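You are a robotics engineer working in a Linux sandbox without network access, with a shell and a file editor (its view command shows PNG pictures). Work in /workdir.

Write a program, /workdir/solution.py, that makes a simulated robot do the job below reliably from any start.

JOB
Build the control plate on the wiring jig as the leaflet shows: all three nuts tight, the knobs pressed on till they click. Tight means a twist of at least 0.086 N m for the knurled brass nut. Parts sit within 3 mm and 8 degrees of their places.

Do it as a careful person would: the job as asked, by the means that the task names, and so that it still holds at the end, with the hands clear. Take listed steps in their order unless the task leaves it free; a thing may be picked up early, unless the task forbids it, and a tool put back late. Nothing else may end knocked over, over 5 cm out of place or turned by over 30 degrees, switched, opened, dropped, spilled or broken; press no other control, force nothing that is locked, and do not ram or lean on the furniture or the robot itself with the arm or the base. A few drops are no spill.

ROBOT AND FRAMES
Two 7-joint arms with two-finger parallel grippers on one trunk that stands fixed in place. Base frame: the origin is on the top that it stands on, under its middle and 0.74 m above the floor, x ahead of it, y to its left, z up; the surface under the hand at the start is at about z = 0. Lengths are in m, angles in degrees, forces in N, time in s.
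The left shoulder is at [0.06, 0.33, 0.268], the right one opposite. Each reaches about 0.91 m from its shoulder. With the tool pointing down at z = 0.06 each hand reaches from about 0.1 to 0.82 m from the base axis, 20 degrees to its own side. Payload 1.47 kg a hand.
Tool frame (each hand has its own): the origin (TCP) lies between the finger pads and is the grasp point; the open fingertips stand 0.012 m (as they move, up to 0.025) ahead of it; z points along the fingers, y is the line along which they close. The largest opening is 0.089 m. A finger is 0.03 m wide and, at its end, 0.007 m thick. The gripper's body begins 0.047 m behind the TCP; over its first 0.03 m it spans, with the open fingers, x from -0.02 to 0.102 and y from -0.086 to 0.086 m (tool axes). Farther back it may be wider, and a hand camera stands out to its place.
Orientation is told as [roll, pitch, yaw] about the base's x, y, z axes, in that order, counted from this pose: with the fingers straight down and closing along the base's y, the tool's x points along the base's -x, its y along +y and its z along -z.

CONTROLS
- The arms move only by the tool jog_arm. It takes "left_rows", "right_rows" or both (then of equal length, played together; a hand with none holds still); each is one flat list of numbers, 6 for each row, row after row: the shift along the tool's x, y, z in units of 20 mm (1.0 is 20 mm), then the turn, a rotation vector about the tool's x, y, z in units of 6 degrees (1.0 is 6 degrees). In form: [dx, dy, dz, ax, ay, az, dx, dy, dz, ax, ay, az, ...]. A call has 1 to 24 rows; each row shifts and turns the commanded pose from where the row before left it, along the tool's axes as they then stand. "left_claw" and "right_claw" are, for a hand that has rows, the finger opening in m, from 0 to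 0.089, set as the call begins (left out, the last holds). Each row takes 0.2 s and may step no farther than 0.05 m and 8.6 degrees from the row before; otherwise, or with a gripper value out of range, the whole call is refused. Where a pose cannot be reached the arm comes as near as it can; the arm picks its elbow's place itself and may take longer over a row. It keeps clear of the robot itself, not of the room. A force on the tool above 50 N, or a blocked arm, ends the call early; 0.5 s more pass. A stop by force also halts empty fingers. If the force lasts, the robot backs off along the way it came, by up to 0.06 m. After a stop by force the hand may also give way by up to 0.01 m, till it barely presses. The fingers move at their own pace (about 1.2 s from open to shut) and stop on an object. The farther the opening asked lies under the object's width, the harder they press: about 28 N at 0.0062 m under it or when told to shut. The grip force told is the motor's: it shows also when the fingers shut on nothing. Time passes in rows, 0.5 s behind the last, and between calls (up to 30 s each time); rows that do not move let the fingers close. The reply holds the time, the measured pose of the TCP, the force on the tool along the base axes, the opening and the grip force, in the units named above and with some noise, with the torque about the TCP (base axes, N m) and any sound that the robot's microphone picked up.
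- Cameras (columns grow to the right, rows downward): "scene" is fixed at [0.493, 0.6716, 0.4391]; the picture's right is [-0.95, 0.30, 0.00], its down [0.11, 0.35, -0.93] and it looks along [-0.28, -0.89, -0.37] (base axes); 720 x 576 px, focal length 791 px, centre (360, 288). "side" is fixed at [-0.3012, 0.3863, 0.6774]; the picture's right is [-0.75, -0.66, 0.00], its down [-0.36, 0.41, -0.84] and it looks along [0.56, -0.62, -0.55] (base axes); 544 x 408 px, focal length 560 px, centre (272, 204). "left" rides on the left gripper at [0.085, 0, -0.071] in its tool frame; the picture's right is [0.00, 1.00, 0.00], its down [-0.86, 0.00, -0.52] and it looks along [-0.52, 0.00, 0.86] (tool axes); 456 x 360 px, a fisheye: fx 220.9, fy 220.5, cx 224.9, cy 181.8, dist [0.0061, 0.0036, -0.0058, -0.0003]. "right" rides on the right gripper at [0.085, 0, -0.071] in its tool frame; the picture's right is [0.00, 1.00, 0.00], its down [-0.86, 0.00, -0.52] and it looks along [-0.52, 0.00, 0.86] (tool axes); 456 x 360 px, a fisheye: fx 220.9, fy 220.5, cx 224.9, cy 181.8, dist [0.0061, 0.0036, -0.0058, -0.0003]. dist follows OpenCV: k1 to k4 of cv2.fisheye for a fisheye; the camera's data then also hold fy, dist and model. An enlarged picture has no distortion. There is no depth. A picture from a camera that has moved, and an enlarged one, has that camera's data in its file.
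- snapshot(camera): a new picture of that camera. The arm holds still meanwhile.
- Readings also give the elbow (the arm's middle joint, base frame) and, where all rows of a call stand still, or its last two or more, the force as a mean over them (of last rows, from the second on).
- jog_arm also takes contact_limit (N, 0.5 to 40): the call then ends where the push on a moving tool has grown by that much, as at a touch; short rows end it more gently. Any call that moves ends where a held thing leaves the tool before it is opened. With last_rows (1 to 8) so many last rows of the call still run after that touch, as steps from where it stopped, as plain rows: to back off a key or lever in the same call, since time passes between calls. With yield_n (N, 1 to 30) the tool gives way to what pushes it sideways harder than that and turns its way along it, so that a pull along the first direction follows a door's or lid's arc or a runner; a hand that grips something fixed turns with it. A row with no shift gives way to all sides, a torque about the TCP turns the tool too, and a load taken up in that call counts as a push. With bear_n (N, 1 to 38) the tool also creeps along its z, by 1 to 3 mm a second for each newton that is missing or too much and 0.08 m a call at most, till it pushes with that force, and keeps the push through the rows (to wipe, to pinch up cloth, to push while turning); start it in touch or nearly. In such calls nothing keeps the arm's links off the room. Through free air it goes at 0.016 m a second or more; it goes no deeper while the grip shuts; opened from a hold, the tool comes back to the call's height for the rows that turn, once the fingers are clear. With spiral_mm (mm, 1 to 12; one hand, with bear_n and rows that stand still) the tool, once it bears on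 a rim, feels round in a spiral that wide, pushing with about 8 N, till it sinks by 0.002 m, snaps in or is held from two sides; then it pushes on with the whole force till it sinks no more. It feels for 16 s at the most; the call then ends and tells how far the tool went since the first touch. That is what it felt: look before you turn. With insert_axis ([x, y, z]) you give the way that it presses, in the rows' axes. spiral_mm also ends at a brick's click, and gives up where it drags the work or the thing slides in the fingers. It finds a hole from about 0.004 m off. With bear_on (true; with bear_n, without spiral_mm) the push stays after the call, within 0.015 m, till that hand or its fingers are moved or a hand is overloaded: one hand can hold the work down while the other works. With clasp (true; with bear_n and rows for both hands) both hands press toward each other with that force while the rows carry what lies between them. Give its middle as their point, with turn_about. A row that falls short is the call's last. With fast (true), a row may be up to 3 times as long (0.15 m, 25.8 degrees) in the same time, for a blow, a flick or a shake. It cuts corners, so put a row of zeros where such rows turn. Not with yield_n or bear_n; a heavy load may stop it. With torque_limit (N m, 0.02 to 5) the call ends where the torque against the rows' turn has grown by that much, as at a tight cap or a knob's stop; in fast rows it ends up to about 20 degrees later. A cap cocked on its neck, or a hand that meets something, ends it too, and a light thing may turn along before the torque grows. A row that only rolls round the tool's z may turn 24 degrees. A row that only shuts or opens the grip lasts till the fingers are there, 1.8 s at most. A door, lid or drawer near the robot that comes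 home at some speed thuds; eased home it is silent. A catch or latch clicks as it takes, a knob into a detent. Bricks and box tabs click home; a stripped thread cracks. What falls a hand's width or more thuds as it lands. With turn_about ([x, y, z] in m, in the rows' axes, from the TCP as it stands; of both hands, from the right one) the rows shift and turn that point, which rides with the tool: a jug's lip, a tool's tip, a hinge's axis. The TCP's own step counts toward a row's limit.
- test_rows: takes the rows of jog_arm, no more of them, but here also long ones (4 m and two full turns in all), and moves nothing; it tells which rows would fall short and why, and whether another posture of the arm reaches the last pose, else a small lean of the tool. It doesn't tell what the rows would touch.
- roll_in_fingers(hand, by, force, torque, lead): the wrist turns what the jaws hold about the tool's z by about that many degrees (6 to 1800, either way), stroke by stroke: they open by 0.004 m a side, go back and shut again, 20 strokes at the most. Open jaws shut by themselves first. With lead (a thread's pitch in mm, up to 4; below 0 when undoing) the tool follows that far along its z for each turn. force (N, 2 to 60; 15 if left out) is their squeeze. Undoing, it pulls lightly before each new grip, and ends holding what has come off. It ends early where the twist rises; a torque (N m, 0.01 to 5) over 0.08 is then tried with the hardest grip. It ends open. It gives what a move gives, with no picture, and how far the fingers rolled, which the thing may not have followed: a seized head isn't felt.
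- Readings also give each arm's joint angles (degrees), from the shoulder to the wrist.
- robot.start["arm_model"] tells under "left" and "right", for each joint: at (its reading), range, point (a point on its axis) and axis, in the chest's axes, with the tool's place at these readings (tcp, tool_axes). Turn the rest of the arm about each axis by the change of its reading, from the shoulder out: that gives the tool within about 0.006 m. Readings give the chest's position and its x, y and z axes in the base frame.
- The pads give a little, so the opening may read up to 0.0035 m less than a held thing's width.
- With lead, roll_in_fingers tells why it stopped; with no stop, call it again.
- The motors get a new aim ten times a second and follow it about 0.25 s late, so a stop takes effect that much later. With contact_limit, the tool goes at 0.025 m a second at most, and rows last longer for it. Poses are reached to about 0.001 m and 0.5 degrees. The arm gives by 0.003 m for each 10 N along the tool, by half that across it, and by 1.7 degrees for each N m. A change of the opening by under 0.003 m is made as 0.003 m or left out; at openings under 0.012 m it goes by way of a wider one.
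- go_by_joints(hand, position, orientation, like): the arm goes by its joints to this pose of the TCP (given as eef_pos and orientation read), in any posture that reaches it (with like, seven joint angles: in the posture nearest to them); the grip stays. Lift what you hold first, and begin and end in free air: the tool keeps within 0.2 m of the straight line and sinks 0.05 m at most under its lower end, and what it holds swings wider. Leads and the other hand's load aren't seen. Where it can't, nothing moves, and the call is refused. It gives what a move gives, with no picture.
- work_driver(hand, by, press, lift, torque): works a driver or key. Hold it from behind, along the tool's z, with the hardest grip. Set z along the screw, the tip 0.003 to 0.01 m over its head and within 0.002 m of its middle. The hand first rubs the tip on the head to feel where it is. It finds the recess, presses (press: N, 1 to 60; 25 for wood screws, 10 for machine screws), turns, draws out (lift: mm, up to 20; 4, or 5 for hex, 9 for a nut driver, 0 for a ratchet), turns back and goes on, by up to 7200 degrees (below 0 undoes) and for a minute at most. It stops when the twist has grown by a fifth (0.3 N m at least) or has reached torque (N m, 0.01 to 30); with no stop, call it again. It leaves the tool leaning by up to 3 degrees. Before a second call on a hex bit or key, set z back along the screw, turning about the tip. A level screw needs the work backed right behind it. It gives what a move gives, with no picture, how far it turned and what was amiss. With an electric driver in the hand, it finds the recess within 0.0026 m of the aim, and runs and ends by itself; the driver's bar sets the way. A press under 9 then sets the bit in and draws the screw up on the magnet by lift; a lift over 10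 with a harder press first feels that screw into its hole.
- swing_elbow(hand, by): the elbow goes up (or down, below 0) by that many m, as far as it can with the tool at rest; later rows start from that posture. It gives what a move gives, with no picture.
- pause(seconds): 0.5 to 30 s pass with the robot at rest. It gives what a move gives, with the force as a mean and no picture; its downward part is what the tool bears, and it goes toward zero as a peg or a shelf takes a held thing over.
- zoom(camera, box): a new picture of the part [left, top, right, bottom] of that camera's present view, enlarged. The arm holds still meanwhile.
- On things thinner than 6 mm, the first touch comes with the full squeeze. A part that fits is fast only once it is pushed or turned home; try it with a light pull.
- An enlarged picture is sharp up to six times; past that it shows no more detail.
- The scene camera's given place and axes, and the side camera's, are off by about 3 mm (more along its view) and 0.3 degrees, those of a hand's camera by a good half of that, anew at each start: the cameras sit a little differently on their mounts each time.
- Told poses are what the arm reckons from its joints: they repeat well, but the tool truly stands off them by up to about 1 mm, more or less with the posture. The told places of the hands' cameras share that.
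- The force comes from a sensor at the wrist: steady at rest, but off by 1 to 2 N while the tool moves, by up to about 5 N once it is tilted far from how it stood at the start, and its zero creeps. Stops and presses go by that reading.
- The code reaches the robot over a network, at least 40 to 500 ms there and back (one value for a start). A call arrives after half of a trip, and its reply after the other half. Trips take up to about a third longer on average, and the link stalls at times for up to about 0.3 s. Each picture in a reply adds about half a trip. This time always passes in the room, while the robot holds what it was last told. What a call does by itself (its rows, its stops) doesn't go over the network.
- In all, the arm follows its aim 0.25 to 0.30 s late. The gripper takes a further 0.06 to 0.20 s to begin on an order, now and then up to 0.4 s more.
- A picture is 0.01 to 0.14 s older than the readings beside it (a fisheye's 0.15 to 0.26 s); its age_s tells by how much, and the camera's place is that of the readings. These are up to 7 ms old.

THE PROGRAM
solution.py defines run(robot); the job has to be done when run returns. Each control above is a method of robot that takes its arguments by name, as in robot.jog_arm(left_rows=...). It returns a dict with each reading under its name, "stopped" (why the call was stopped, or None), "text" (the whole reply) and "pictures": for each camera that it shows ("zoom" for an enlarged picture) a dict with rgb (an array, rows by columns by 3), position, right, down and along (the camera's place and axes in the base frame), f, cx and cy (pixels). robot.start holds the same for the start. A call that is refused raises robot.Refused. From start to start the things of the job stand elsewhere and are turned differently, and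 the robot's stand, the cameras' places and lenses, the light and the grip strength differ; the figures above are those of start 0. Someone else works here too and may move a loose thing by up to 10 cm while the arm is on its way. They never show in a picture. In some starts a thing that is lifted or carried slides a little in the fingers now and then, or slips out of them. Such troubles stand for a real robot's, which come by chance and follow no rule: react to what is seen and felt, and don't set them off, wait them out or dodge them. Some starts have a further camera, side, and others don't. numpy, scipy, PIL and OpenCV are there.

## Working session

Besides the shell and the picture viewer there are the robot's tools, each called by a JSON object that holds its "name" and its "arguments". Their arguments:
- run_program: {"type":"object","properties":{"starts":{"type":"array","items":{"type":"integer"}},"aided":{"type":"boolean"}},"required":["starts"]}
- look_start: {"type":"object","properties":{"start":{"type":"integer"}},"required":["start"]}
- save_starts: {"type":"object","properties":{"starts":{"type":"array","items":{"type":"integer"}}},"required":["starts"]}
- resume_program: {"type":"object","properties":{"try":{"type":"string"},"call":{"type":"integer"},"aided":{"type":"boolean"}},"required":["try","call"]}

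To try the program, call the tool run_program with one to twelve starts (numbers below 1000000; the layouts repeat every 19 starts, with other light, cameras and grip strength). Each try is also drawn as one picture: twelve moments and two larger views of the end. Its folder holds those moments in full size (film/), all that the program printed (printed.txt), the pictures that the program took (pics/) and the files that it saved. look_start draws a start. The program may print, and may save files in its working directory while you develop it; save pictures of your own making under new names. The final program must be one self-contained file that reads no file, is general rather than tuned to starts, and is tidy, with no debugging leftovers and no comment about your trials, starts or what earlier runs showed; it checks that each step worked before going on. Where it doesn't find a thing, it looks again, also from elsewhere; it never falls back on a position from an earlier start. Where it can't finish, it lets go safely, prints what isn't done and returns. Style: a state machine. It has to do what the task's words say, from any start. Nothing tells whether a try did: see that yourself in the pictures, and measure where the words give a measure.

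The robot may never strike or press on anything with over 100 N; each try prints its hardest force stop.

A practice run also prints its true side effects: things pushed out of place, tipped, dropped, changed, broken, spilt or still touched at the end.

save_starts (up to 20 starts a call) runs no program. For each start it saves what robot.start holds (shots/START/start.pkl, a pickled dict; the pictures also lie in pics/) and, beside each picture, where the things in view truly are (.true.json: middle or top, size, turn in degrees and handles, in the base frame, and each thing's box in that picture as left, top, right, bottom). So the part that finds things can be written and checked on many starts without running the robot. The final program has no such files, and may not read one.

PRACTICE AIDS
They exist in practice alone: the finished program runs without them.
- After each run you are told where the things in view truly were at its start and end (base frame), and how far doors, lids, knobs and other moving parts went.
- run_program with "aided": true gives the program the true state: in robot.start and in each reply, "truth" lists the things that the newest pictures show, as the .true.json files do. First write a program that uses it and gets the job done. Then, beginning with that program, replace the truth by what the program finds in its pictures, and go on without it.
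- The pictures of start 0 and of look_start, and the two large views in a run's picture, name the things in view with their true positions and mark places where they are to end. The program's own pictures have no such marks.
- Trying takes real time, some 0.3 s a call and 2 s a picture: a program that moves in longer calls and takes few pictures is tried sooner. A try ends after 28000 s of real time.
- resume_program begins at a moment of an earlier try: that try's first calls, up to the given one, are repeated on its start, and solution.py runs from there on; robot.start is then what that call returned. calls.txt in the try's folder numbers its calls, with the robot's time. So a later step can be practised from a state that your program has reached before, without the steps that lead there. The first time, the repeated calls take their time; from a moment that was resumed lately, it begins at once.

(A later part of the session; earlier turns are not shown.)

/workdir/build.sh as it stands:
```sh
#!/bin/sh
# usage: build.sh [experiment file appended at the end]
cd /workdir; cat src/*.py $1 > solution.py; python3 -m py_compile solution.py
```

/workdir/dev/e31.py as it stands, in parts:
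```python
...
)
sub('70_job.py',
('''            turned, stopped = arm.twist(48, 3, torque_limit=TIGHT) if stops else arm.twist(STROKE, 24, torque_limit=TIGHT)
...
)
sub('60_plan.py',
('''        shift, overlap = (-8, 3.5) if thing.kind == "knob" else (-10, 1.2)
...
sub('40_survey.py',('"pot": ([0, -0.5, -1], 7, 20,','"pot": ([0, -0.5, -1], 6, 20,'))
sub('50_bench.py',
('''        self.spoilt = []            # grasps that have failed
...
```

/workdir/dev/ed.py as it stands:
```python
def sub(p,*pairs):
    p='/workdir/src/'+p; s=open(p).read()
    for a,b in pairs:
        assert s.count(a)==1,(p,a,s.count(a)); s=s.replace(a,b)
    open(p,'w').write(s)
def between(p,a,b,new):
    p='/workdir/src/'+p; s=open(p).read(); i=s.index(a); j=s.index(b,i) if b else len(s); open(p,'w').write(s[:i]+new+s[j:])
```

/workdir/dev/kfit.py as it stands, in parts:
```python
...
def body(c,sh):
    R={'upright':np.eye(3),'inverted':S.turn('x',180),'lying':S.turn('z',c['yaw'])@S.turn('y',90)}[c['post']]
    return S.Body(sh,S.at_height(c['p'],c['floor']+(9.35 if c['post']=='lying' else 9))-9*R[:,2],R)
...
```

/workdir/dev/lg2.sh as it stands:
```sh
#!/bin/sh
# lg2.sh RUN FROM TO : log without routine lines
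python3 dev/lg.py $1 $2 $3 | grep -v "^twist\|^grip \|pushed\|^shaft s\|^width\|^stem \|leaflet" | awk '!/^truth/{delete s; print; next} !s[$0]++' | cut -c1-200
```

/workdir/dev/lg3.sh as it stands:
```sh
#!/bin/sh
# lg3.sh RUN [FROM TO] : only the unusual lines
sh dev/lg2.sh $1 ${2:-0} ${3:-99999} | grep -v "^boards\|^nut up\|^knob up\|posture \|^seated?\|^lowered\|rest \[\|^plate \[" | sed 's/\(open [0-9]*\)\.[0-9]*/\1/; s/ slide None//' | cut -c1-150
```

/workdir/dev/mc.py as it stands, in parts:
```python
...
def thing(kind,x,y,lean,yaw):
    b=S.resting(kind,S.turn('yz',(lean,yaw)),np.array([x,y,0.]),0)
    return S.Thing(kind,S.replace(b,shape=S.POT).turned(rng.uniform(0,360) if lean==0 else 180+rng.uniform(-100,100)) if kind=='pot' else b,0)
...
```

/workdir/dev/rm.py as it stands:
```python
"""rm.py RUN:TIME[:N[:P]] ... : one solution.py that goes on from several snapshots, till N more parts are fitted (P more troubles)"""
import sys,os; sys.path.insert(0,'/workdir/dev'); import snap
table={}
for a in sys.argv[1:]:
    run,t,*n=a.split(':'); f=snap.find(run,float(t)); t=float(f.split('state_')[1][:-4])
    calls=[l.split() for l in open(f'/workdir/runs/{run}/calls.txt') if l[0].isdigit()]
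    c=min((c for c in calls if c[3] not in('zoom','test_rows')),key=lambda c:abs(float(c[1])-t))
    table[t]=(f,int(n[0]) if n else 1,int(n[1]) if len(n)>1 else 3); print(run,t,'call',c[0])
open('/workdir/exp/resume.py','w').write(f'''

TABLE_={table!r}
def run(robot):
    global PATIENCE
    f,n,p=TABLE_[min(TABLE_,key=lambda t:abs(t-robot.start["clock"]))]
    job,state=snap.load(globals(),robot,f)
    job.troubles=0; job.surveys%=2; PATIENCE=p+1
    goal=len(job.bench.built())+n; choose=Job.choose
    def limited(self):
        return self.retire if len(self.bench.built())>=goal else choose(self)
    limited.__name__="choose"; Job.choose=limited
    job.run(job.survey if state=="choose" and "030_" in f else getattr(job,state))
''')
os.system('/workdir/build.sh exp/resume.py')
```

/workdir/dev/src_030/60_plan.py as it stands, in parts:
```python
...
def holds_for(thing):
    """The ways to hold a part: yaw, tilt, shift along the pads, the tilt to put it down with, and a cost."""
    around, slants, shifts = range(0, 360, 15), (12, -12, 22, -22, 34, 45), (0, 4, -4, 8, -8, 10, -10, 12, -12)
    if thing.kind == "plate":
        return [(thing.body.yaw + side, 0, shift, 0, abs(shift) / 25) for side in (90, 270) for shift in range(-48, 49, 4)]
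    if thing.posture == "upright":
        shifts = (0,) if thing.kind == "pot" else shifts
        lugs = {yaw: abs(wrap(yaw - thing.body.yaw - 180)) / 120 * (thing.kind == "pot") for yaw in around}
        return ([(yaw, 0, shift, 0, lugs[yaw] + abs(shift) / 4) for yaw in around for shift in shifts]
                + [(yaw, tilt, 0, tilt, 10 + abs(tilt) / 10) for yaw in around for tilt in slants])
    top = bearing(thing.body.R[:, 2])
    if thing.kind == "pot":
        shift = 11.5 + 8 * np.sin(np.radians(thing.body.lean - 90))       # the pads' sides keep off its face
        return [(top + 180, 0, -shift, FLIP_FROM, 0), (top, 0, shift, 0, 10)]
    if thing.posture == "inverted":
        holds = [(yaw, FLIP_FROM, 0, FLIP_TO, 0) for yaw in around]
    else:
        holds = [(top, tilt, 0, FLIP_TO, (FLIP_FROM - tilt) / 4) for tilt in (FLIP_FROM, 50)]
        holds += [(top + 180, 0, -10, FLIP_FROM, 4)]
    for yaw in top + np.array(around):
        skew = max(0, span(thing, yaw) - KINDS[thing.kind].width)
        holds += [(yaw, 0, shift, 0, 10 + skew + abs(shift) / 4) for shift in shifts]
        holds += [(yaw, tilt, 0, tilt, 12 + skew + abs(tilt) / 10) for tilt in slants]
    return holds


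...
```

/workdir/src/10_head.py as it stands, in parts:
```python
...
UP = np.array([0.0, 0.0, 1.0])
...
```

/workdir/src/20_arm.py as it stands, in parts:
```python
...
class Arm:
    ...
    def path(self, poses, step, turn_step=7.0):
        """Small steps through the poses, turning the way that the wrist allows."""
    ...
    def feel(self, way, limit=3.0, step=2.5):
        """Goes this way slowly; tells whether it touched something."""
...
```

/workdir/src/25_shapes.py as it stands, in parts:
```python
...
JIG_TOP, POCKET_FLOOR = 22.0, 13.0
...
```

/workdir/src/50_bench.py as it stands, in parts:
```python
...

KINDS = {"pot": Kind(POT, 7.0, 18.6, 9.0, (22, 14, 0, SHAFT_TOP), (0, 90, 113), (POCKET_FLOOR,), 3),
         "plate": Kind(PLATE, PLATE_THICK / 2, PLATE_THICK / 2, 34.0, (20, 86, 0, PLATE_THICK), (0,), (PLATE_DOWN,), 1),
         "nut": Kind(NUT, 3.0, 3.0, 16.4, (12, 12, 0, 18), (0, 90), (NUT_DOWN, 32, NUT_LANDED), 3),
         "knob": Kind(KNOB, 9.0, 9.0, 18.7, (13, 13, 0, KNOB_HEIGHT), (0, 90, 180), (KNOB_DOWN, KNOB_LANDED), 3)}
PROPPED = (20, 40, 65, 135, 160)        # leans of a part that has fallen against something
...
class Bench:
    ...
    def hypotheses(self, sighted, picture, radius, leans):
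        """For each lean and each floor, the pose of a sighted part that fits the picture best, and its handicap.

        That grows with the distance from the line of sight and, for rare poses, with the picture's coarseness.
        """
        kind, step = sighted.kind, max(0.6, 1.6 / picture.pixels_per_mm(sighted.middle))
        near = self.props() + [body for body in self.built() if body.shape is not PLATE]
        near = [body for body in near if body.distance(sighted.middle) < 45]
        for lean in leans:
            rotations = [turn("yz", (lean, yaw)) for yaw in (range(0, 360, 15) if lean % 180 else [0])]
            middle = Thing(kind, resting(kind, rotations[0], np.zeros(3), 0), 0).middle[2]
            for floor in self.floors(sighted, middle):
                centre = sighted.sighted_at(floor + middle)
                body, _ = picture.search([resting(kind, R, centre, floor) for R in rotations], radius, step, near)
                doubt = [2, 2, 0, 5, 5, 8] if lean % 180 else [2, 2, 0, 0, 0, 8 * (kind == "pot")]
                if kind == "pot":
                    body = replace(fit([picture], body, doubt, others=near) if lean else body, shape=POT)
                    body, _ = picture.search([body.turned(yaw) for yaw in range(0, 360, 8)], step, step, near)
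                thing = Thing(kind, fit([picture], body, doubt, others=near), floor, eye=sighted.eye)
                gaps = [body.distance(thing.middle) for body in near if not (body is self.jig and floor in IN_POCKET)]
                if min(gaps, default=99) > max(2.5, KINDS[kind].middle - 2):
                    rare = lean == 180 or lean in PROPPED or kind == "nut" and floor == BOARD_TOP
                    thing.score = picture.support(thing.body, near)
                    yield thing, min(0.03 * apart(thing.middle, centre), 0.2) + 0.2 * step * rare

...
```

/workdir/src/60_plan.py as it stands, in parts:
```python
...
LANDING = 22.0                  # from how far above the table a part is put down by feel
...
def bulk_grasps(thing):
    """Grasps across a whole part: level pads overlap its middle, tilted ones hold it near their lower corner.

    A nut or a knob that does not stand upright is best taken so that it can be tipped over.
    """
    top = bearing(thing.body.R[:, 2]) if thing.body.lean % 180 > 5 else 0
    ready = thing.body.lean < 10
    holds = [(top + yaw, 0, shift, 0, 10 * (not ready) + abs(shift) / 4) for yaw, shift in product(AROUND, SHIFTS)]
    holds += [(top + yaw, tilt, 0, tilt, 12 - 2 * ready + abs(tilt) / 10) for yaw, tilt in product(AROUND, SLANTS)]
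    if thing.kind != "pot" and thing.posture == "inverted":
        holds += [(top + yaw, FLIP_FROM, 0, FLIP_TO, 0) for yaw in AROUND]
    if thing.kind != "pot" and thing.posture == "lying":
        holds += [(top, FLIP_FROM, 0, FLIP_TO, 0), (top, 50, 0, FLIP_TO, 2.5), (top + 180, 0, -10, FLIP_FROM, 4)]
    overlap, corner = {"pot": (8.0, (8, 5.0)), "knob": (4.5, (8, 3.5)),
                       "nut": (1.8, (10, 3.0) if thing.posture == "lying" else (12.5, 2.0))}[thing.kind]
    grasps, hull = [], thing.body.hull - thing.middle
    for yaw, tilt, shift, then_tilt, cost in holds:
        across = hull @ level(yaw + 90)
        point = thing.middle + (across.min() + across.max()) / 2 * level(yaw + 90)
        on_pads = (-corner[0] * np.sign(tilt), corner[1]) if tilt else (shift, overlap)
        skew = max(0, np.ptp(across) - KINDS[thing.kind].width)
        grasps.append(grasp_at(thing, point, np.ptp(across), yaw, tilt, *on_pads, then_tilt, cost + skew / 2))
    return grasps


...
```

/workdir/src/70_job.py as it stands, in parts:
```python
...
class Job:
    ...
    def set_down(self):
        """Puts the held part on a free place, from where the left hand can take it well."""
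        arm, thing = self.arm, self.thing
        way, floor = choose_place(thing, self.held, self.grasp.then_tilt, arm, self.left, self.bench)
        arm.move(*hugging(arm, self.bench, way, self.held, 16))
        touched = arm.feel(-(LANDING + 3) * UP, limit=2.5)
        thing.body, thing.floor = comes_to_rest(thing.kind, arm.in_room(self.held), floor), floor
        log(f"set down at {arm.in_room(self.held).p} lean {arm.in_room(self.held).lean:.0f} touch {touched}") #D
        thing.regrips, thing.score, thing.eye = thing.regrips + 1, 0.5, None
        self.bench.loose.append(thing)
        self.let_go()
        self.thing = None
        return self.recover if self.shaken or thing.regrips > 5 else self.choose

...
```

View /workdir/view/m1.png

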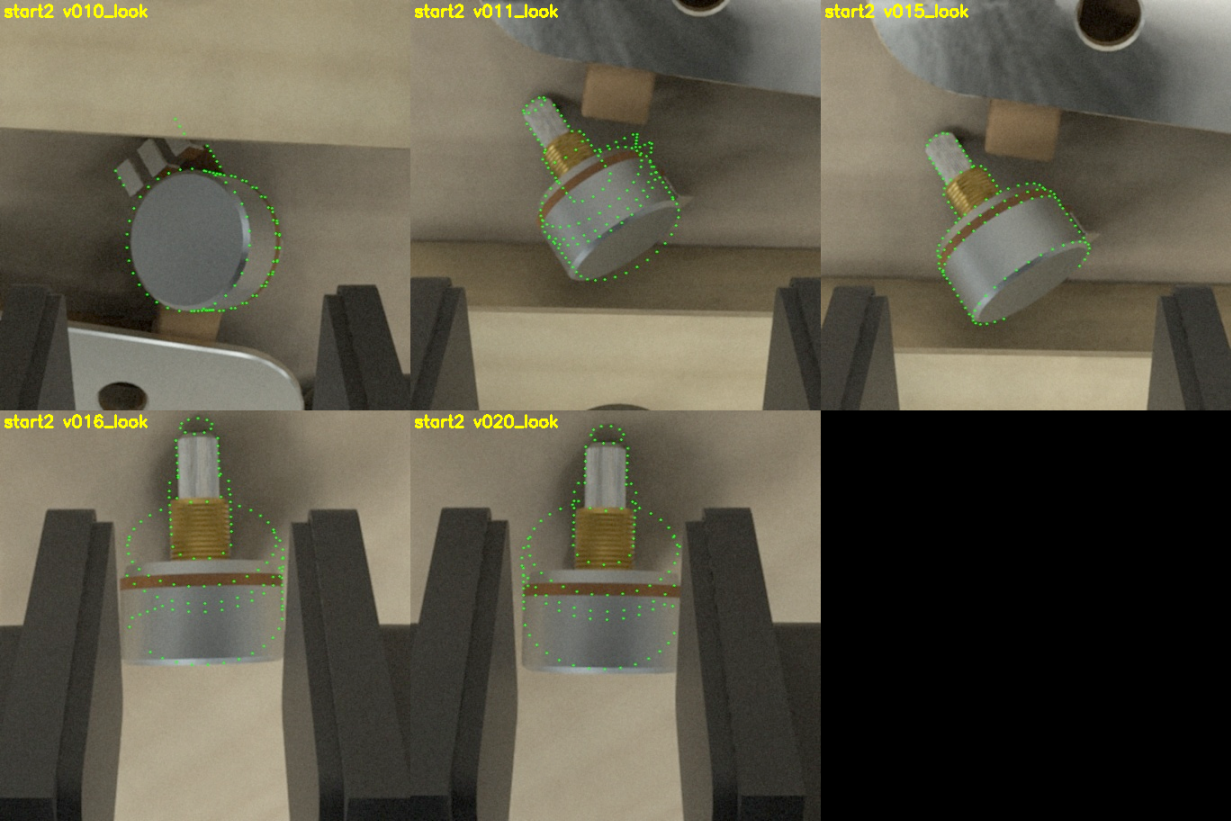

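```bash
cd /workdir && python3 - <<'E'
import sys; sys.path.insert(0,'dev')
from ed import *
sub('50_bench.py',
('(0, 90, 113), (POCKET_FLOOR,)','(0, 90, 113, 135), (POCKET_FLOOR,)'),
('rare = lean == 180 or lean in PROPPED or kind','rare = lean == 180 or lean not in KINDS[kind].leans or kind'),
)
sub('60_plan.py',
('''    A nut or a knob that does not stand upright is best taken so that it can be tipped over.
''','''    A part that does not stand upright is best taken so that it can be tipped over.
'''),
('''    if thing.kind != "pot" and thing.posture == "inverted":
''','''    if thing.posture == "inverted":
'''),
('''    if thing.kind != "pot" and thing.posture == "lying":
''','''    if thing.posture == "lying" and (thing.kind != "pot" or thing.body.lean >= 120):
'''),
)
E
python3 dev/rm.py 038_start2:357:1 030_start4:723 030_start13:434:2 030_start14:473:1 030_start18:382:1 030_start7:454:2 030_start16:1490:2
```

```text
038_start2 357.0 call 278
030_start4 723.6 call 617
030_start13 434.2 call 285
030_start14 473.8 call 404
030_start18 382.5 call 340
030_start7 454.8 call 371
030_start16 1485.1 call 1074
```

{"name": "resume_program", "arguments": {"try": "038_start2", "call": 278}}

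```text
start 2: the program ran to its end; ended at 738 s after 301 calls; force stops 0; side effects: none; picture: runs/039_start2/film.png
truly, at the start (base frame, m): control pot middle [0.189, 0.064, 0.017], turned 96.0 degrees; control pot middle [0.28, 0.113, 0.017], turned -38.0 degrees; control pot middle [0.351, 0.098, 0.017], turned 17.0 degrees; control plate middle [0.401, -0.08, 0.015], turned -97.0 degrees; knurled brass nut middle [0.21, -0.218, 0.024], turned 62.0 degrees; black dome knob middle [0.415, -0.391, 0.009], turned 142.0 degrees; knurled brass nut middle [0.254, -0.242, 0.024], turned 62.0 degrees; black dome knob middle [0.168, -0.081, 0.009], turned -66.0 degrees; knurled brass nut middle [0.297, -0.266, 0.024], turned 62.0 degrees; black dome knob middle [0.422, 0.011, 0.009], turned 149.0 degrees; control plate leaflet middle [0.583, -0.059, 0.133], turned -91.0 degrees; plate rest middle [0.401, -0.08, 0.007], turned -97.0 degrees; pole piece middle [0.394, 0.296, 0.021], turned -90.0 degrees; pole piece middle [0.362, 0.296, 0.021], turned -90.0 degrees; knob board middle [0.24, -0.267, 0.013], turned -118.0 degrees; pole piece middle [0.33, 0.296, 0.021], turned -90.0 degrees
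truly, at the end (base frame, m): control pot middle [0.299, -0.07, 0.03], turned -89.0 degrees; control pot middle [0.299, -0.024, 0.03], turned -88.0 degrees; control pot middle [0.299, -0.115, 0.03], turned -91.0 degrees; control plate middle [0.401, -0.081, 0.015], turned -98.0 degrees; knurled brass nut middle [0.21, -0.218, 0.024], turned 62.0 degrees; black dome knob middle [0.415, -0.391, 0.009], turned 142.0 degrees; knurled brass nut middle [0.254, -0.242, 0.024], turned 62.0 degrees; black dome knob middle [0.168, -0.081, 0.009], turned -66.0 degrees; knurled brass nut middle [0.297, -0.266, 0.024], turned 62.0 degrees; black dome knob middle [0.422, 0.011, 0.009], turned 149.0 degrees; plate rest middle [0.401, -0.08, 0.007], turned -97.0 degrees; control plate leaflet middle [0.583, -0.059, 0.133], turned -91.0 degrees; knob board middle [0.24, -0.267, 0.013], turned -118.0 degrees; pole piece middle [0.298, 0.296, 0.021], turned -90.0 degrees; pole piece middle [0.266, 0.296, 0.021], turned -90.0 degrees; pole piece middle [0.33, 0.296, 0.021], turned -90.0 degrees
Trouble in approach: the pot is not at [181.  20.  12.]
Not done: 1 plate not on the pots; 3 nuts not tight; 3 knobs not clicked
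```

{"name": "resume_program", "arguments": {"try": "030_start13", "call": 285}}

```text
start 13: the program ran to its end; ended at 799 s after 212 calls; force stops 0; side effects: none; picture: runs/040_start13/film.png
truly, at the start (base frame, m): control pot middle [0.262, -0.067, 0.017], turned 171.0 degrees; control pot middle [0.156, 0.061, 0.017], turned 49.0 degrees; control pot middle [0.086, 0.077, 0.017], turned 72.0 degrees; control plate middle [0.32, -0.07, 0.015], turned -90.0 degrees; knurled brass nut middle [0.257, -0.226, 0.024], turned 69.0 degrees; black dome knob middle [0.113, -0.164, 0.009], turned -136.0 degrees; knurled brass nut middle [0.303, -0.245, 0.024], turned 69.0 degrees; black dome knob middle [0.37, -0.082, 0.009], turned -3.0 degrees; knurled brass nut middle [0.35, -0.263, 0.024], turned 69.0 degrees; black dome knob middle [0.253, -0.131, 0.009], turned 122.0 degrees; control plate leaflet middle [0.521, -0.08, 0.133], turned -88.0 degrees; plate rest middle [0.32, -0.07, 0.007], turned -90.0 degrees; knob board middle [0.293, -0.271, 0.013], turned -111.0 degrees; pole piece middle [0.294, 0.296, 0.021], turned -90.0 degrees; pole piece middle [0.262, 0.296, 0.021], turned -90.0 degrees
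truly, at the end (base frame, m): control pot middle [0.199, -0.024, 0.03], turned -89.0 degrees; control pot middle [0.199, -0.07, 0.03], turned -92.0 degrees; control pot middle [0.199, -0.115, 0.03], turned -90.0 degrees; control plate middle [0.32, -0.07, 0.015], turned -90.0 degrees; knurled brass nut middle [0.257, -0.226, 0.024], turned 69.0 degrees; black dome knob middle [0.113, -0.164, 0.009], turned -136.0 degrees; knurled brass nut middle [0.303, -0.245, 0.024], turned 69.0 degrees; black dome knob middle [0.37, -0.082, 0.009], turned -3.0 degrees; knurled brass nut middle [0.35, -0.263, 0.024], turned 69.0 degrees; black dome knob middle [0.253, -0.131, 0.009], turned 122.0 degrees; plate rest middle [0.32, -0.07, 0.007], turned -90.0 degrees; control plate leaflet middle [0.521, -0.08, 0.133], turned -88.0 degrees; knob board middle [0.293, -0.271, 0.013], turned -111.0 degrees; pole piece middle [0.294, 0.296, 0.021], turned -90.0 degrees; pole piece middle [0.262, 0.296, 0.021], turned -90.0 degrees; pole piece middle [0.23, 0.296, 0.021], turned -90.0 degrees
Not done: 1 plate not on the pots; 3 nuts not tight; 3 knobs not clicked
```

{"name": "resume_program", "arguments": {"try": "030_start14", "call": 404}}

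```text
start 14: the program ran to its end; ended at 668 s after 160 calls; force stops 0; side effects: none; picture: runs/041_start14/film.png
truly, at the start (base frame, m): control pot middle [0.392, 0.105, 0.017], turned -90.0 degrees; control pot middle [0.229, -0.143, 0.017], turned 153.0 degrees; control pot middle [0.241, 0.186, 0.017], turned 141.0 degrees; control plate middle [0.418, -0.083, 0.015], turned -88.0 degrees; knurled brass nut middle [0.23, -0.295, 0.024], turned 94.0 degrees; black dome knob middle [0.499, -0.182, 0.009], turned 41.0 degrees; knurled brass nut middle [0.279, -0.292, 0.024], turned 94.0 degrees; black dome knob middle [0.493, -0.089, 0.009], turned 3.0 degrees; knurled brass nut middle [0.329, -0.288, 0.024], turned 94.0 degrees; black dome knob middle [0.45, -0.315, 0.009], turned 112.0 degrees; control plate leaflet middle [0.628, -0.061, 0.133], turned -89.0 degrees; plate rest middle [0.418, -0.083, 0.007], turned -88.0 degrees; knob board middle [0.281, -0.319, 0.013], turned -86.0 degrees
truly, at the end (base frame, m): control pot middle [0.299, -0.071, 0.03], turned -90.0 degrees; control pot middle [0.3, -0.115, 0.03], turned -90.0 degrees; control pot middle [0.299, -0.024, 0.03], turned -89.0 degrees; control plate middle [0.418, -0.083, 0.015], turned -88.0 degrees; knurled brass nut middle [0.23, -0.295, 0.024], turned 94.0 degrees; black dome knob middle [0.499, -0.182, 0.009], turned 41.0 degrees; knurled brass nut middle [0.279, -0.292, 0.024], turned 94.0 degrees; black dome knob middle [0.493, -0.089, 0.009], turned 3.0 degrees; knurled brass nut middle [0.329, -0.288, 0.024], turned 94.0 degrees; black dome knob middle [0.45, -0.315, 0.009], turned 112.0 degrees; plate rest middle [0.418, -0.083, 0.007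], turned -88.0 degrees; pole piece middle [0.298, 0.296, 0.021], turned -90.0 degrees; pole piece middle [0.266, 0.296, 0.021], turned -90.0 degrees; pole piece middle [0.33, 0.296, 0.021], turned -90.0 degrees; control plate leaflet middle [0.628, -0.061, 0.133], turned -89.0 degrees; pole piece middle [0.362, 0.296, 0.021], turned -90.0 degrees
Not done: 1 plate not on the pots; 3 nuts not tight; 3 knobs not clicked
```

{"name": "resume_program", "arguments": {"try": "030_start18", "call": 340}}

```text
start 18: the program ran to its end; ended at 501 s after 86 calls; force stops 0; side effects: none; picture: runs/042_start18/film.png
truly, at the start (base frame, m): control pot middle [0.318, 0.058, 0.017], turned -112.0 degrees; control pot middle [0.267, 0.19, 0.017], turned -52.0 degrees; control pot middle [0.445, 0.164, 0.017], turned 84.0 degrees; control plate middle [0.385, -0.06, 0.015], turned -86.0 degrees; knurled brass nut middle [0.168, -0.239, 0.024], turned 93.0 degrees; black dome knob middle [0.288, -0.308, 0.023], turned 55.0 degrees; knurled brass nut middle [0.218, -0.236, 0.024], turned 93.0 degrees; black dome knob middle [0.432, -0.23, 0.009], turned -106.0 degrees; knurled brass nut middle [0.268, -0.234, 0.024], turned 93.0 degrees; black dome knob middle [0.498, 0.002, 0.009], turned 111.0 degrees; control plate leaflet middle [0.619, -0.07, 0.133], turned -90.0 degrees; plate rest middle [0.385, -0.06, 0.007], turned -86.0 degrees; knob board middle [0.22, -0.264, 0.013], turned -87.0 degrees; pole piece middle [0.394, 0.296, 0.021], turned -90.0 degrees; pole piece middle [0.362, 0.296, 0.021], turned -90.0 degrees; pole piece middle [0.33, 0.296, 0.021], turned -90.0 degrees
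truly, at the end (base frame, m): control pot middle [0.083, -0.085, 0.011], turned -152.0 degrees; control pot middle [0.3, -0.07, 0.03], turned -90.0 degrees; control pot middle [0.3, -0.025, 0.03], turned -89.0 degrees; control plate middle [0.385, -0.06, 0.015], turned -86.0 degrees; knurled brass nut middle [0.168, -0.239, 0.024], turned 93.0 degrees; black dome knob middle [0.288, -0.308, 0.023], turned 55.0 degrees; knurled brass nut middle [0.218, -0.236, 0.024], turned 93.0 degrees; black dome knob middle [0.432, -0.23, 0.009], turned -106.0 degrees; knurled brass nut middle [0.268, -0.234, 0.024], turned 93.0 degrees; black dome knob middle [0.498, 0.002, 0.009], turned 111.0 degrees; plate rest middle [0.385, -0.06, 0.007], turned -86.0 degrees; knob board middle [0.22, -0.264, 0.013], turned -87.0 degrees; control plate leaflet middle [0.619, -0.07, 0.133], turned -90.0 degrees; pole piece middle [0.298, 0.296, 0.021], turned -90.0 degrees; pole piece middle [0.266, 0.296, 0.021], turned -90.0 degrees; pole piece middle [0.33, 0.296, 0.021], turned -90.0 degrees
Not done: 1 pots not in the jig; 1 plate not on the pots; 3 nuts not tight; 3 knobs not clicked
```

```bash
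cd /workdir; for R in $(ls runs | tail -4); do echo "=== $R"; sh dev/lg3.sh $R | grep -v "^knob\|^plate up" | head -45; done
```

```text
=== 039_start2
<recover 356> seated? pot 0 off [1.2 -0.7 -0.] lean 0.9 yaw 0.6 s0.37 [v001]
pot lying 90 [301.7 -71.9 25.2] yaw 168 floor 13 s0.71
pot upright 0 [233.2 23.5 7.] yaw -71 floor 0 s0.68
pot lying 136 [397.6 119.8 20.3] yaw -176 floor 0 s0.29
<approach 410> grasp left pot [299.6 -81. 48.1] yaw 167 tilt 0 open 43 cost 25.1
look pot lean 89 to -105 [301.3 -71.5 25.2] moved [-0.4 0.4 0.] yaw -21 floor 13 s0.72 [v004]
grasp left pot [298.8 -80.6 48.1] yaw 165 tilt 0 open 43 cost 24.8
<take 433> at grasp off [-0. 0.2 -0.]
<set_down 448> set down at [282.9 125.4 19.3] lean 89 touch False
<approach 458> grasp left pot [233.2 23.5 38.9] yaw 105 tilt 0 open 19 cost 0.1
look pot lean 0 to 0 [232.9 24.1 7.] moved [-0.4 0.6 -0.] yaw -71 floor 0 s0.84 [v005]
grasp left pot [232.9 24.1 38.9] yaw 105 tilt 0 open 19 cost 0.0
<take 463> at grasp off [0.1 -0.2 -0.]
<fit_pot 478> held [-0.2 -0.7 38.9] moved [0.1 -0.7 -0.] lean 1.8 yaw -178.9 s0.79 [v006]
<approach 496> grasp left pot [267.8 99.3 32.4] yaw 60 tilt 0 open 19 cost 0.1
look pot lean 91 to -126 [276.3 123.4 11.9] moved [-3.1 4.1 -0.1] yaw 143 floor 0 s0.78 [v008]
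grasp left pot [262.5 104.7 32.] yaw 54 tilt 0 open 19 cost 0.0
<take 502> at grasp off [0.1 0.6 -0.4]
<set_down 513> set down at [183.2 22.7 6.2] lean 31 touch True
<approach 522> grasp left pot [180.1 20.9 38.9] yaw 0 tilt 0 open 19 cost 0.5
look pot lean 0 to 0 [188. 22.4 7.] moved [7.9 1.5 -0.] yaw 126 floor 0 s0.79 [v009]
grasp left pot [188. 22.4 38.9] yaw 0 tilt 0 open 19 cost 0.5
<take 527> at grasp off [0.2 -0.9 -0.]
<fit_pot 542> held [-0.7 0.4 39.] moved [-0.8 0.4 -0.] lean 1.2 yaw -179.2 s0.69 [v010]
spiral to 12.9 off [-0.8 2.2] stopped in row 3 (left hand): it sank and bears again, or is held from two sides; the commanded pose is now the measured
<approach 600> grasp left pot [407.3 121.9 37.6] yaw 192 tilt 0 open 34 cost 11.9
look pot lean 135 to -48 [399.1 119.4 20.4] moved [1.5 -0.4 0.1] yaw -177 floor 0 s0.86 [v014]
grasp left pot [402.7 109.2 37.4] yaw 132 tilt 0 open 42 cost 15.9
look pot lean 136 to -47 [399.1 118.9 20.4] moved [-0. -0.4 -0.1] yaw 145 floor 0 s0.81 [v015]
grasp left pot [406. 111.7 37.7] yaw 133 tilt 0 open 34 cost 11.7
<take 613> at grasp off [0. -0.1 0.5]
<set_down 623> set down at [186.8 23.7 20.8] lean 77 touch True
<approach 634> grasp left pot [160.9 8.8 32.4] yaw 30 tilt 0 open 19 cost 0.0
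look pot lean 87 to 113 [183.9 32.3 12.4] moved [2.9 12. 0.3] yaw 22 floor 0 s0.36 [v016]
TROUBLE in approach: the pot is not at [181. 20. 12.]
<recover 639> seated? pot 0 off [-0.1 0.7 -0.] lean 0.5 yaw -0.0 s0.78 [v017]
pot upright 0 [210.4 36.8 7.] yaw -152 floor 0 s0.72
<approach 691> grasp left pot [210.4 36.8 38.9] yaw 30 tilt 0 open 19 cost 0.1
look pot lean 0 to 0 [210.1 37. 7.] moved [-0.3 0.2 0.] yaw -151 floor 0 s0.79 [v020]
grasp left pot [210.1 37. 38.9] yaw 30 tilt 0 open 19 cost 0.0
<take 704> at grasp off [0.8 -0.3 -0.2]
<fit_pot 718> held [-0.3 -0.4 38.6] moved [-1. -0.4 -0.] lean 1.9 yaw -179.8 s0.76 [v021]
<retire 734>
=== 040_start13
<recover 434> seated? pot 0 off [-1.2 -0.5 -0.1] lean 0.1 yaw -2.1 s0.87 [v001]
pot upright 0 [321.4 101. 7.] yaw -130 floor 0 s0.75
pot lying 94 [89.1 85.9 11.6] yaw 120 floor 0 s0.68
pot lying 113 [325.1 -139.6 29.3] yaw 44 floor 16 s0.35
pot upright 0 [317.3 2.2 7.] yaw -80 floor 0 s0.33
<approach 511> grasp left pot [321.4 101. 38.9] yaw 45 tilt 0 open 19 cost 0.1
look pot lean 0 to 0 [321.8 101.2 7.] moved [0.5 0.3 0.] yaw -131 floor 0 s0.82 [v004]
grasp left pot [321.8 101.2 38.9] yaw 45 tilt 0 open 19 cost 0.0
<take 531> at grasp off [0.3 0.1 0.1]
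<fit_pot 546> held [0.6 0.2 39.] moved [0.4 0.2 0.] lean 0.9 yaw -179.5 s0.82 [v005]
<approach 623> grasp left pot [87.9 87.4 28.8] yaw -141 tilt 0 open 38 cost 20.2
look pot lean 92 to -137 [88.3 84.4 11.9] moved [-0.8 -1.5 0.3] yaw 132 floor 0 s0.74 [v009]
grasp left pot [84.8 84.5 28.8] yaw 88 tilt 0 open 43 cost 22.7
look pot lean 91 to -140 [88.1 84.7 12.] moved [-0.2 0.3 0.1] yaw 129 floor 0 s0.79 [v010]
grasp left pot [86.9 87.2 29.] yaw 205 tilt 0 open 41 cost 21.5
look pot lean 91 to -139 [88.3 84.2 12.] moved [0.2 -0.5 0.] yaw 130 floor 0 s0.90 [v011]
grasp left pot [84.8 84.5 28.9] yaw 86 tilt 0 open 43 cost 22.7
look pot lean 91 to -140 [88.5 84.8 11.9] moved [0.2 0.6 -0.] yaw 116 floor 0 s0.77 [v012]
<take 660> at grasp off [0.1 -0.6 0.]
<set_down 678> set down at [319.1 107.6 19.9] lean 91 touch False
<approach 691> grasp left pot [326.4 78.4 32.4] yaw 104 tilt 0 open 19 cost 0.1
look pot lean 91 to -81 [321.3 98.7 11.9] moved [0.5 -2.2 -0.2] yaw -172 floor 0 s0.81 [v013]
grasp left pot [324.8 75.7 32.] yaw 99 tilt 0 open 19 cost 0.0
<take 697> at grasp off [0.3 -0.4 0.3]
<set_down 713> set down at [317.5 96.9 5.3] lean 31 touch True
<approach 728> grasp left pot [319.3 100. 38.9] yaw 165 tilt 0 open 19 cost 0.2
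look pot lean 0 to 0 [311.3 93.4 7.] moved [-8.1 -6.6 -0.] yaw -169 floor 0 s0.69 [v014]
grasp left pot [311.3 93.4 38.9] yaw 30 tilt 0 open 19 cost 0.5
look pot lean 0 to 0 [312.6 93.8 7.] moved [1.3 0.3 0.] yaw -27 floor 0 s0.86 [v015]
grasp left pot [312.6 93.8 38.9] yaw 150 tilt 0 open 19 cost 0.3
look pot lean 0 to 0 [311.6 93.7 7.] moved [-1. -0.1 -0.] yaw -26 floor 0 s0.82 [v016]
grasp left pot [311.6 93.7 38.9] yaw 150 tilt 0 open 19 cost 0.0
<take 752> at grasp off [-0.4 -0.4 0.4]
<fit_pot 768> held [1.4 0.2 39.3] moved [1.2 0.2 -0.] lean 0.7 yaw -179.9 s0.83 [v017]
<retire 794>
=== 041_start14
<recover 474> seated? pot 0 off [-0.7 -0.6 -0.] lean 0.6 yaw -0.5 s0.68 [v001]
pot lying 94 [242. -4.9 11.6] yaw -15 floor 0 s0.53
<approach 526> grasp left pot [241.9 3. 28.3] yaw 361 tilt 0 open 45 cost 23.6
look pot lean 92 to 77 [244.3 -4.4 11.9] moved [2.2 0.5 0.3] yaw -14 floor 0 s0.85 [v004]
grasp left pot [244. 3.5 28.6] yaw 362 tilt 0 open 45 cost 23.5
<take 539> at grasp off [0. 0.1 -0.1]
<set_down 550> set down at [187.4 -77.9 14.1] lean 92 touch False
<approach 560> grasp left pot [158.3 -85.7 32.4] yaw 15 tilt 0 open 19 cost 0.3
look pot lean 91 to -164 [179.1 -75.9 11.9] moved [-1.5 3.8 -0.1] yaw 106 floor 0 s0.80 [v005]
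grasp left pot [156.8 -82.5 32.] yaw 16 tilt 0 open 19 cost 0.0
<take 567> at grasp off [0.1 0.5 -0.4]
<set_down 581> set down at [183.7 -74.9 6.8] lean 31 touch True
<approach 589> grasp left pot [180.2 -75.9 38.9] yaw 0 tilt 0 open 19 cost 0.7
look pot lean 0 to 0 [190.4 -73.4 7.] moved [10.2 2.5 -0.] yaw 112 floor 0 s0.82 [v006]
grasp left pot [190.4 -73.4 38.9] yaw 0 tilt 0 open 19 cost 0.6
<take 593> at grasp off [0.5 0.1 0.8]
<fit_pot 605> held [0.3 0.5 39.5] moved [1. 0.5 0.] lean 0.5 yaw -179.8 s0.86 [v007]
spiral to 13.5 off [-3.3 2.1] stopped in row 3 (left hand): it sank and bears again, or is held from two sides; the commanded pose is now the measured
<retire 665>
=== 042_start18
pot upright 0 [440.4 165.3 7.] yaw -5 floor 0 s0.70
pot lying 91 [93.7 -90.5 12.] yaw -151 floor 0 s0.68
<approach 422> grasp left pot [442.8 169.5 44.2] yaw 60 tilt -12 open 19 cost 11.2
look pot lean 0 to 0 [439.3 165.1 7.] moved [-1. -0.3 0.] yaw -6 floor 0 s0.79 [v001]
grasp left pot [441.7 169.2 44.2] yaw 60 tilt -12 open 19 cost 11.2
<take 440> at grasp off [-0. -0.6 -0.4]
<set_down 451> set down at [419.8 99.7 -0.2] lean 0 touch True
<approach 460> grasp left pot [419.7 99.7 38.9] yaw 255 tilt 0 open 19 cost 0.3
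look pot lean 0 to 0 [419.4 99.2 7.] moved [-0.4 -0.5 -0.] yaw 84 floor 0 s0.81 [v002]
grasp left pot [419.4 99.2 38.9] yaw 255 tilt 0 open 19 cost 0.1
<take 467> at grasp off [0.8 -0.3 0.2]
<fit_pot 477> held [-0.1 0.4 39.] moved [-0.2 0.4 0.] lean 0.8 yaw -179.6 s0.76 [v003]
<retire 497>
```

```bash
cd /workdir && python3 - <<'E'
import sys; sys.path.insert(0,'dev')
from ed import *
sub('70_job.py',('arm.feel(-(LANDING + 3) * UP, limit=2.5)','arm.feel(-(LANDING + 15) * UP, limit=2.5)'))
E
python3 dev/rm.py 030_start4:723 030_start18:382:2 030_start7:454:1 030_start16:1490:2
```

```text
030_start4 723.6 call 617
030_start18 382.5 call 340
030_start7 454.8 call 371
030_start16 1485.1 call 1074
```

{"name": "resume_program", "arguments": {"try": "030_start18", "call": 340}}

```text
start 18: the program ran to its end; ended at 630 s after 189 calls; force stops 0; side effects: none; picture: runs/043_start18/film.png
truly, at the start (base frame, m): control pot middle [0.318, 0.058, 0.017], turned -112.0 degrees; control pot middle [0.267, 0.19, 0.017], turned -52.0 degrees; control pot middle [0.445, 0.164, 0.017], turned 84.0 degrees; control plate middle [0.385, -0.06, 0.015], turned -86.0 degrees; knurled brass nut middle [0.168, -0.239, 0.024], turned 93.0 degrees; black dome knob middle [0.288, -0.308, 0.023], turned 55.0 degrees; knurled brass nut middle [0.218, -0.236, 0.024], turned 93.0 degrees; black dome knob middle [0.432, -0.23, 0.009], turned -106.0 degrees; knurled brass nut middle [0.268, -0.234, 0.024], turned 93.0 degrees; black dome knob middle [0.498, 0.002, 0.009], turned 111.0 degrees; control plate leaflet middle [0.619, -0.07, 0.133], turned -90.0 degrees; plate rest middle [0.385, -0.06, 0.007], turned -86.0 degrees; knob board middle [0.22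, -0.264, 0.013], turned -87.0 degrees; pole piece middle [0.394, 0.296, 0.021], turned -90.0 degrees; pole piece middle [0.362, 0.296, 0.021], turned -90.0 degrees; pole piece middle [0.33, 0.296, 0.021], turned -90.0 degrees
truly, at the end (base frame, m): control pot middle [0.3, -0.116, 0.03], turned -90.0 degrees; control pot middle [0.3, -0.07, 0.03], turned -90.0 degrees; control pot middle [0.299, -0.025, 0.03], turned -89.0 degrees; control plate middle [0.385, -0.06, 0.015], turned -86.0 degrees; knurled brass nut middle [0.168, -0.239, 0.024], turned 93.0 degrees; black dome knob middle [0.288, -0.308, 0.023], turned 55.0 degrees; knurled brass nut middle [0.218, -0.236, 0.024], turned 93.0 degrees; black dome knob middle [0.432, -0.23, 0.009], turned -106.0 degrees; knurled brass nut middle [0.268, -0.234, 0.024], turned 93.0 degrees; black dome knob middle [0.498, 0.002, 0.009], turned 111.0 degrees; plate rest middle [0.385, -0.06, 0.007], turned -86.0 degrees; knob board middle [0.22, -0.264, 0.013], turned -87.0 degrees; control plate leaflet middle [0.619, -0.07, 0.133], turned -90.0 degrees; pole piece middle [0.298, 0.296, 0.021], turned -90.0 degrees; pole piece middle [0.266, 0.296, 0.021], turned -90.0 degrees; pole piece middle [0.33, 0.296, 0.021], turned -90.0 degrees
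Not done: 1 plate not on the pots; 3 nuts not tight; 3 knobs not clicked
```

{"name": "resume_program", "arguments": {"try": "030_start4", "call": 617}}

```text
start 4: the program ran to its end; ended at 1031 s after 256 calls; force stops 0; side effects: none; picture: runs/044_start4/film.png
truly, at the start (base frame, m): control pot middle [0.268, 0.165, 0.017], turned -82.0 degrees; control pot middle [0.172, -0.018, 0.017], turned 83.0 degrees; control pot middle [0.248, -0.062, 0.017], turned 180.0 degrees; control plate middle [0.416, -0.038, 0.015], turned -104.0 degrees; knurled brass nut middle [0.281, -0.227, 0.024], turned 60.0 degrees; black dome knob middle [0.348, -0.315, 0.023], turned -63.0 degrees; knurled brass nut middle [0.324, -0.253, 0.024], turned 60.0 degrees; black dome knob middle [0.392, 0.097, 0.009], turned -61.0 degrees; knurled brass nut middle [0.368, -0.278, 0.024], turned 60.0 degrees; black dome knob middle [0.465, -0.33, 0.009], turned -113.0 degrees; control plate leaflet middle [0.584, -0.088, 0.133], turned -89.0 degrees; plate rest middle [0.416, -0.038, 0.007], turned -104.0 degrees; pole piece middle [0.394, 0.296, 0.021], turned -90.0 degrees; knob board middle [0.31, -0.277, 0.013], turned -120.0 degrees; pole piece middle [0.362, 0.296, 0.021], turned -90.0 degrees; pole piece middle [0.33, 0.296, 0.021], turned -90.0 degrees
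truly, at the end (base frame, m): control pot middle [0.3, -0.114, 0.03], turned -89.0 degrees; control pot middle [0.3, -0.025, 0.03], turned -91.0 degrees; control pot middle [0.3, -0.07, 0.03], turned -90.0 degrees; control plate middle [0.368, -0.074, 0.001], turned -94.0 degrees; knurled brass nut middle [0.281, -0.227, 0.024], turned 60.0 degrees; black dome knob middle [0.348, -0.315, 0.023], turned -63.0 degrees; knurled brass nut middle [0.324, -0.253, 0.024], turned 60.0 degrees; black dome knob middle [0.392, 0.097, 0.009], turned -61.0 degrees; knurled brass nut middle [0.368, -0.278, 0.024], turned 60.0 degrees; black dome knob middle [0.465, -0.33, 0.009], turned -113.0 degrees; plate rest middle [0.421, -0.039, 0.007], turned -99.0 degrees; knob board middle [0.31, -0.277, 0.013], turned -120.0 degrees; control plate leaflet middle [0.584, -0.088, 0.133], turned -89.0 degrees; pole piece middle [0.298, 0.296, 0.021], turned -90.0 degrees; pole piece middle [0.33, 0.296, 0.021], turned -90.0 degrees; pole piece middle [0.266, 0.296, 0.021], turned -90.0 degrees
Trouble in approach: the pot is not at [372.  -8.  23.]
Trouble in approach: the pot is not at [372.  -5.  23.]
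Trouble in approach: the pot is not at [ 363. -145.   23.]
Not done: 1 plate not on the pots; 3 nuts not tight; 3 knobs not clicked
```

{"name": "resume_program", "arguments": {"try": "030_start7", "call": 371}}

```text
start 7: the program ran to its end; ended at 649 s after 201 calls; force stops 0; side effects: none; picture: runs/045_start7/film.png
truly, at the start (base frame, m): control pot middle [0.314, -0.038, 0.017], turned 76.0 degrees; control pot middle [0.16, 0.06, 0.017], turned 48.0 degrees; control pot middle [0.155, -0.166, 0.017], turned -120.0 degrees; control plate middle [0.339, -0.189, 0.015], turned -96.0 degrees; knurled brass nut middle [0.208, -0.36, 0.024], turned 90.0 degrees; black dome knob middle [0.329, -0.285, 0.009], turned -100.0 degrees; knurled brass nut middle [0.258, -0.36, 0.024], turned 90.0 degrees; black dome knob middle [0.18, -0.236, 0.009], turned -1.0 degrees; knurled brass nut middle [0.308, -0.36, 0.024], turned 90.0 degrees; black dome knob middle [0.426, -0.313, 0.009], turned -71.0 degrees; control plate leaflet middle [0.566, -0.22, 0.133], turned -89.0 degrees; knob board middle [0.258, -0.388, 0.013], turned -90.0 degrees; plate rest middle [0.339, -0.189, 0.007], turned -96.0 degrees; pole piece middle [0.344, 0.196, 0.021], turned -90.0 degrees; pole piece middle [0.312, 0.196, 0.021], turned -90.0 degrees; pole piece middle [0.28, 0.196, 0.021], turned -90.0 degrees
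truly, at the end (base frame, m): control pot middle [0.249, -0.171, 0.03], turned -91.0 degrees; control pot middle [0.249, -0.126, 0.03], turned -91.0 degrees; control pot middle [0.251, -0.215, 0.03], turned -90.0 degrees; control plate middle [0.339, -0.189, 0.015], turned -96.0 degrees; knurled brass nut middle [0.208, -0.36, 0.024], turned 90.0 degrees; black dome knob middle [0.329, -0.285, 0.009], turned -100.0 degrees; knurled brass nut middle [0.258, -0.36, 0.024], turned 90.0 degrees; black dome knob middle [0.18, -0.239, 0.009], turned -3.0 degrees; knurled brass nut middle [0.308, -0.36, 0.024], turned 90.0 degrees; black dome knob middle [0.426, -0.313, 0.009], turned -71.0 degrees; pole piece middle [0.28, 0.196, 0.021], turned -90.0 degrees; pole piece middle [0.312, 0.196, 0.021], turned -90.0 degrees; pole piece middle [0.248, 0.196, 0.021], turned -90.0 degrees; pole piece middle [0.344, 0.196, 0.021], turned -90.0 degrees; pole piece middle [0.216, 0.196, 0.021], turned -90.0 degrees; plate rest middle [0.339, -0.189, 0.007], turned -96.0 degrees
Not done: 1 plate not on the pots; 3 nuts not tight; 3 knobs not clicked
```

{"name": "resume_program", "arguments": {"try": "030_start16", "call": 1074}}

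```text
start 16: the program ran to its end; ended at 1753 s after 230 calls; force stops 0; side effects: none; picture: runs/046_start16/film.png
truly, at the start (base frame, m): control pot middle [0.247, -0.045, 0.017], turned 133.0 degrees; control pot middle [0.25, 0.14, 0.017], turned -149.0 degrees; control pot middle [0.468, 0.052, 0.017], turned 97.0 degrees; control plate middle [0.397, -0.038, 0.015], turned -94.0 degrees; knurled brass nut middle [0.336, -0.25, 0.024], turned 62.0 degrees; black dome knob middle [0.33, -0.184, 0.009], turned -59.0 degrees; knurled brass nut middle [0.38, -0.273, 0.024], turned 62.0 degrees; black dome knob middle [0.35, -0.405, 0.009], turned -28.0 degrees; knurled brass nut middle [0.424, -0.296, 0.024], turned 62.0 degrees; black dome knob middle [0.274, -0.181, 0.009], turned 86.0 degrees; knob board middle [0.367, -0.298, 0.013], turned -118.0 degrees; control plate leaflet middle [0.619, -0.07, 0.133], turned -90.0 degrees; plate rest middle [0.397, -0.037, 0.007], turned -94.0 degrees; pole piece middle [0.394, 0.296, 0.021], turned -90.0 degrees; pole piece middle [0.362, 0.296, 0.021], turned -90.0 degrees; pole piece middle [0.33, 0.296, 0.021], turned -90.0 degrees
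truly, at the end (base frame, m): control pot middle [0.299, -0.07, 0.03], turned -94.0 degrees; control pot middle [0.299, -0.115, 0.03], turned -93.0 degrees; control pot middle [0.3, -0.025, 0.03], turned -93.0 degrees; control plate middle [0.304, -0.07, 0.028], turned -90.0 degrees; knurled brass nut middle [0.304, -0.071, 0.032], turned 58.0 degrees; black dome knob middle [0.305, -0.025, 0.046], turned 0.0 degrees; knurled brass nut middle [0.305, -0.025, 0.032], turned 21.0 degrees; black dome knob middle [0.304, -0.071, 0.046], turned -20.0 degrees; knurled brass nut middle [0.304, -0.116, 0.032], turned 49.0 degrees; black dome knob middle [0.304, -0.116, 0.047], turned 80.0 degrees; plate rest middle [0.397, -0.037, 0.007], turned -94.0 degrees; control plate leaflet middle [0.619, -0.07, 0.133], turned -90.0 degrees; pole piece middle [0.298, 0.296, 0.021], turned -90.0 degrees; pole piece middle [0.266, 0.296, 0.021], turned -90.0 degrees; pole piece middle [0.33, 0.296, 0.021], turned -90.0 degrees; pole piece middle [0.362, 0.296, 0.021], turned -90.0 degrees
Trouble in choose: no knob is in sight
Not done: 1 knobs not clicked
```

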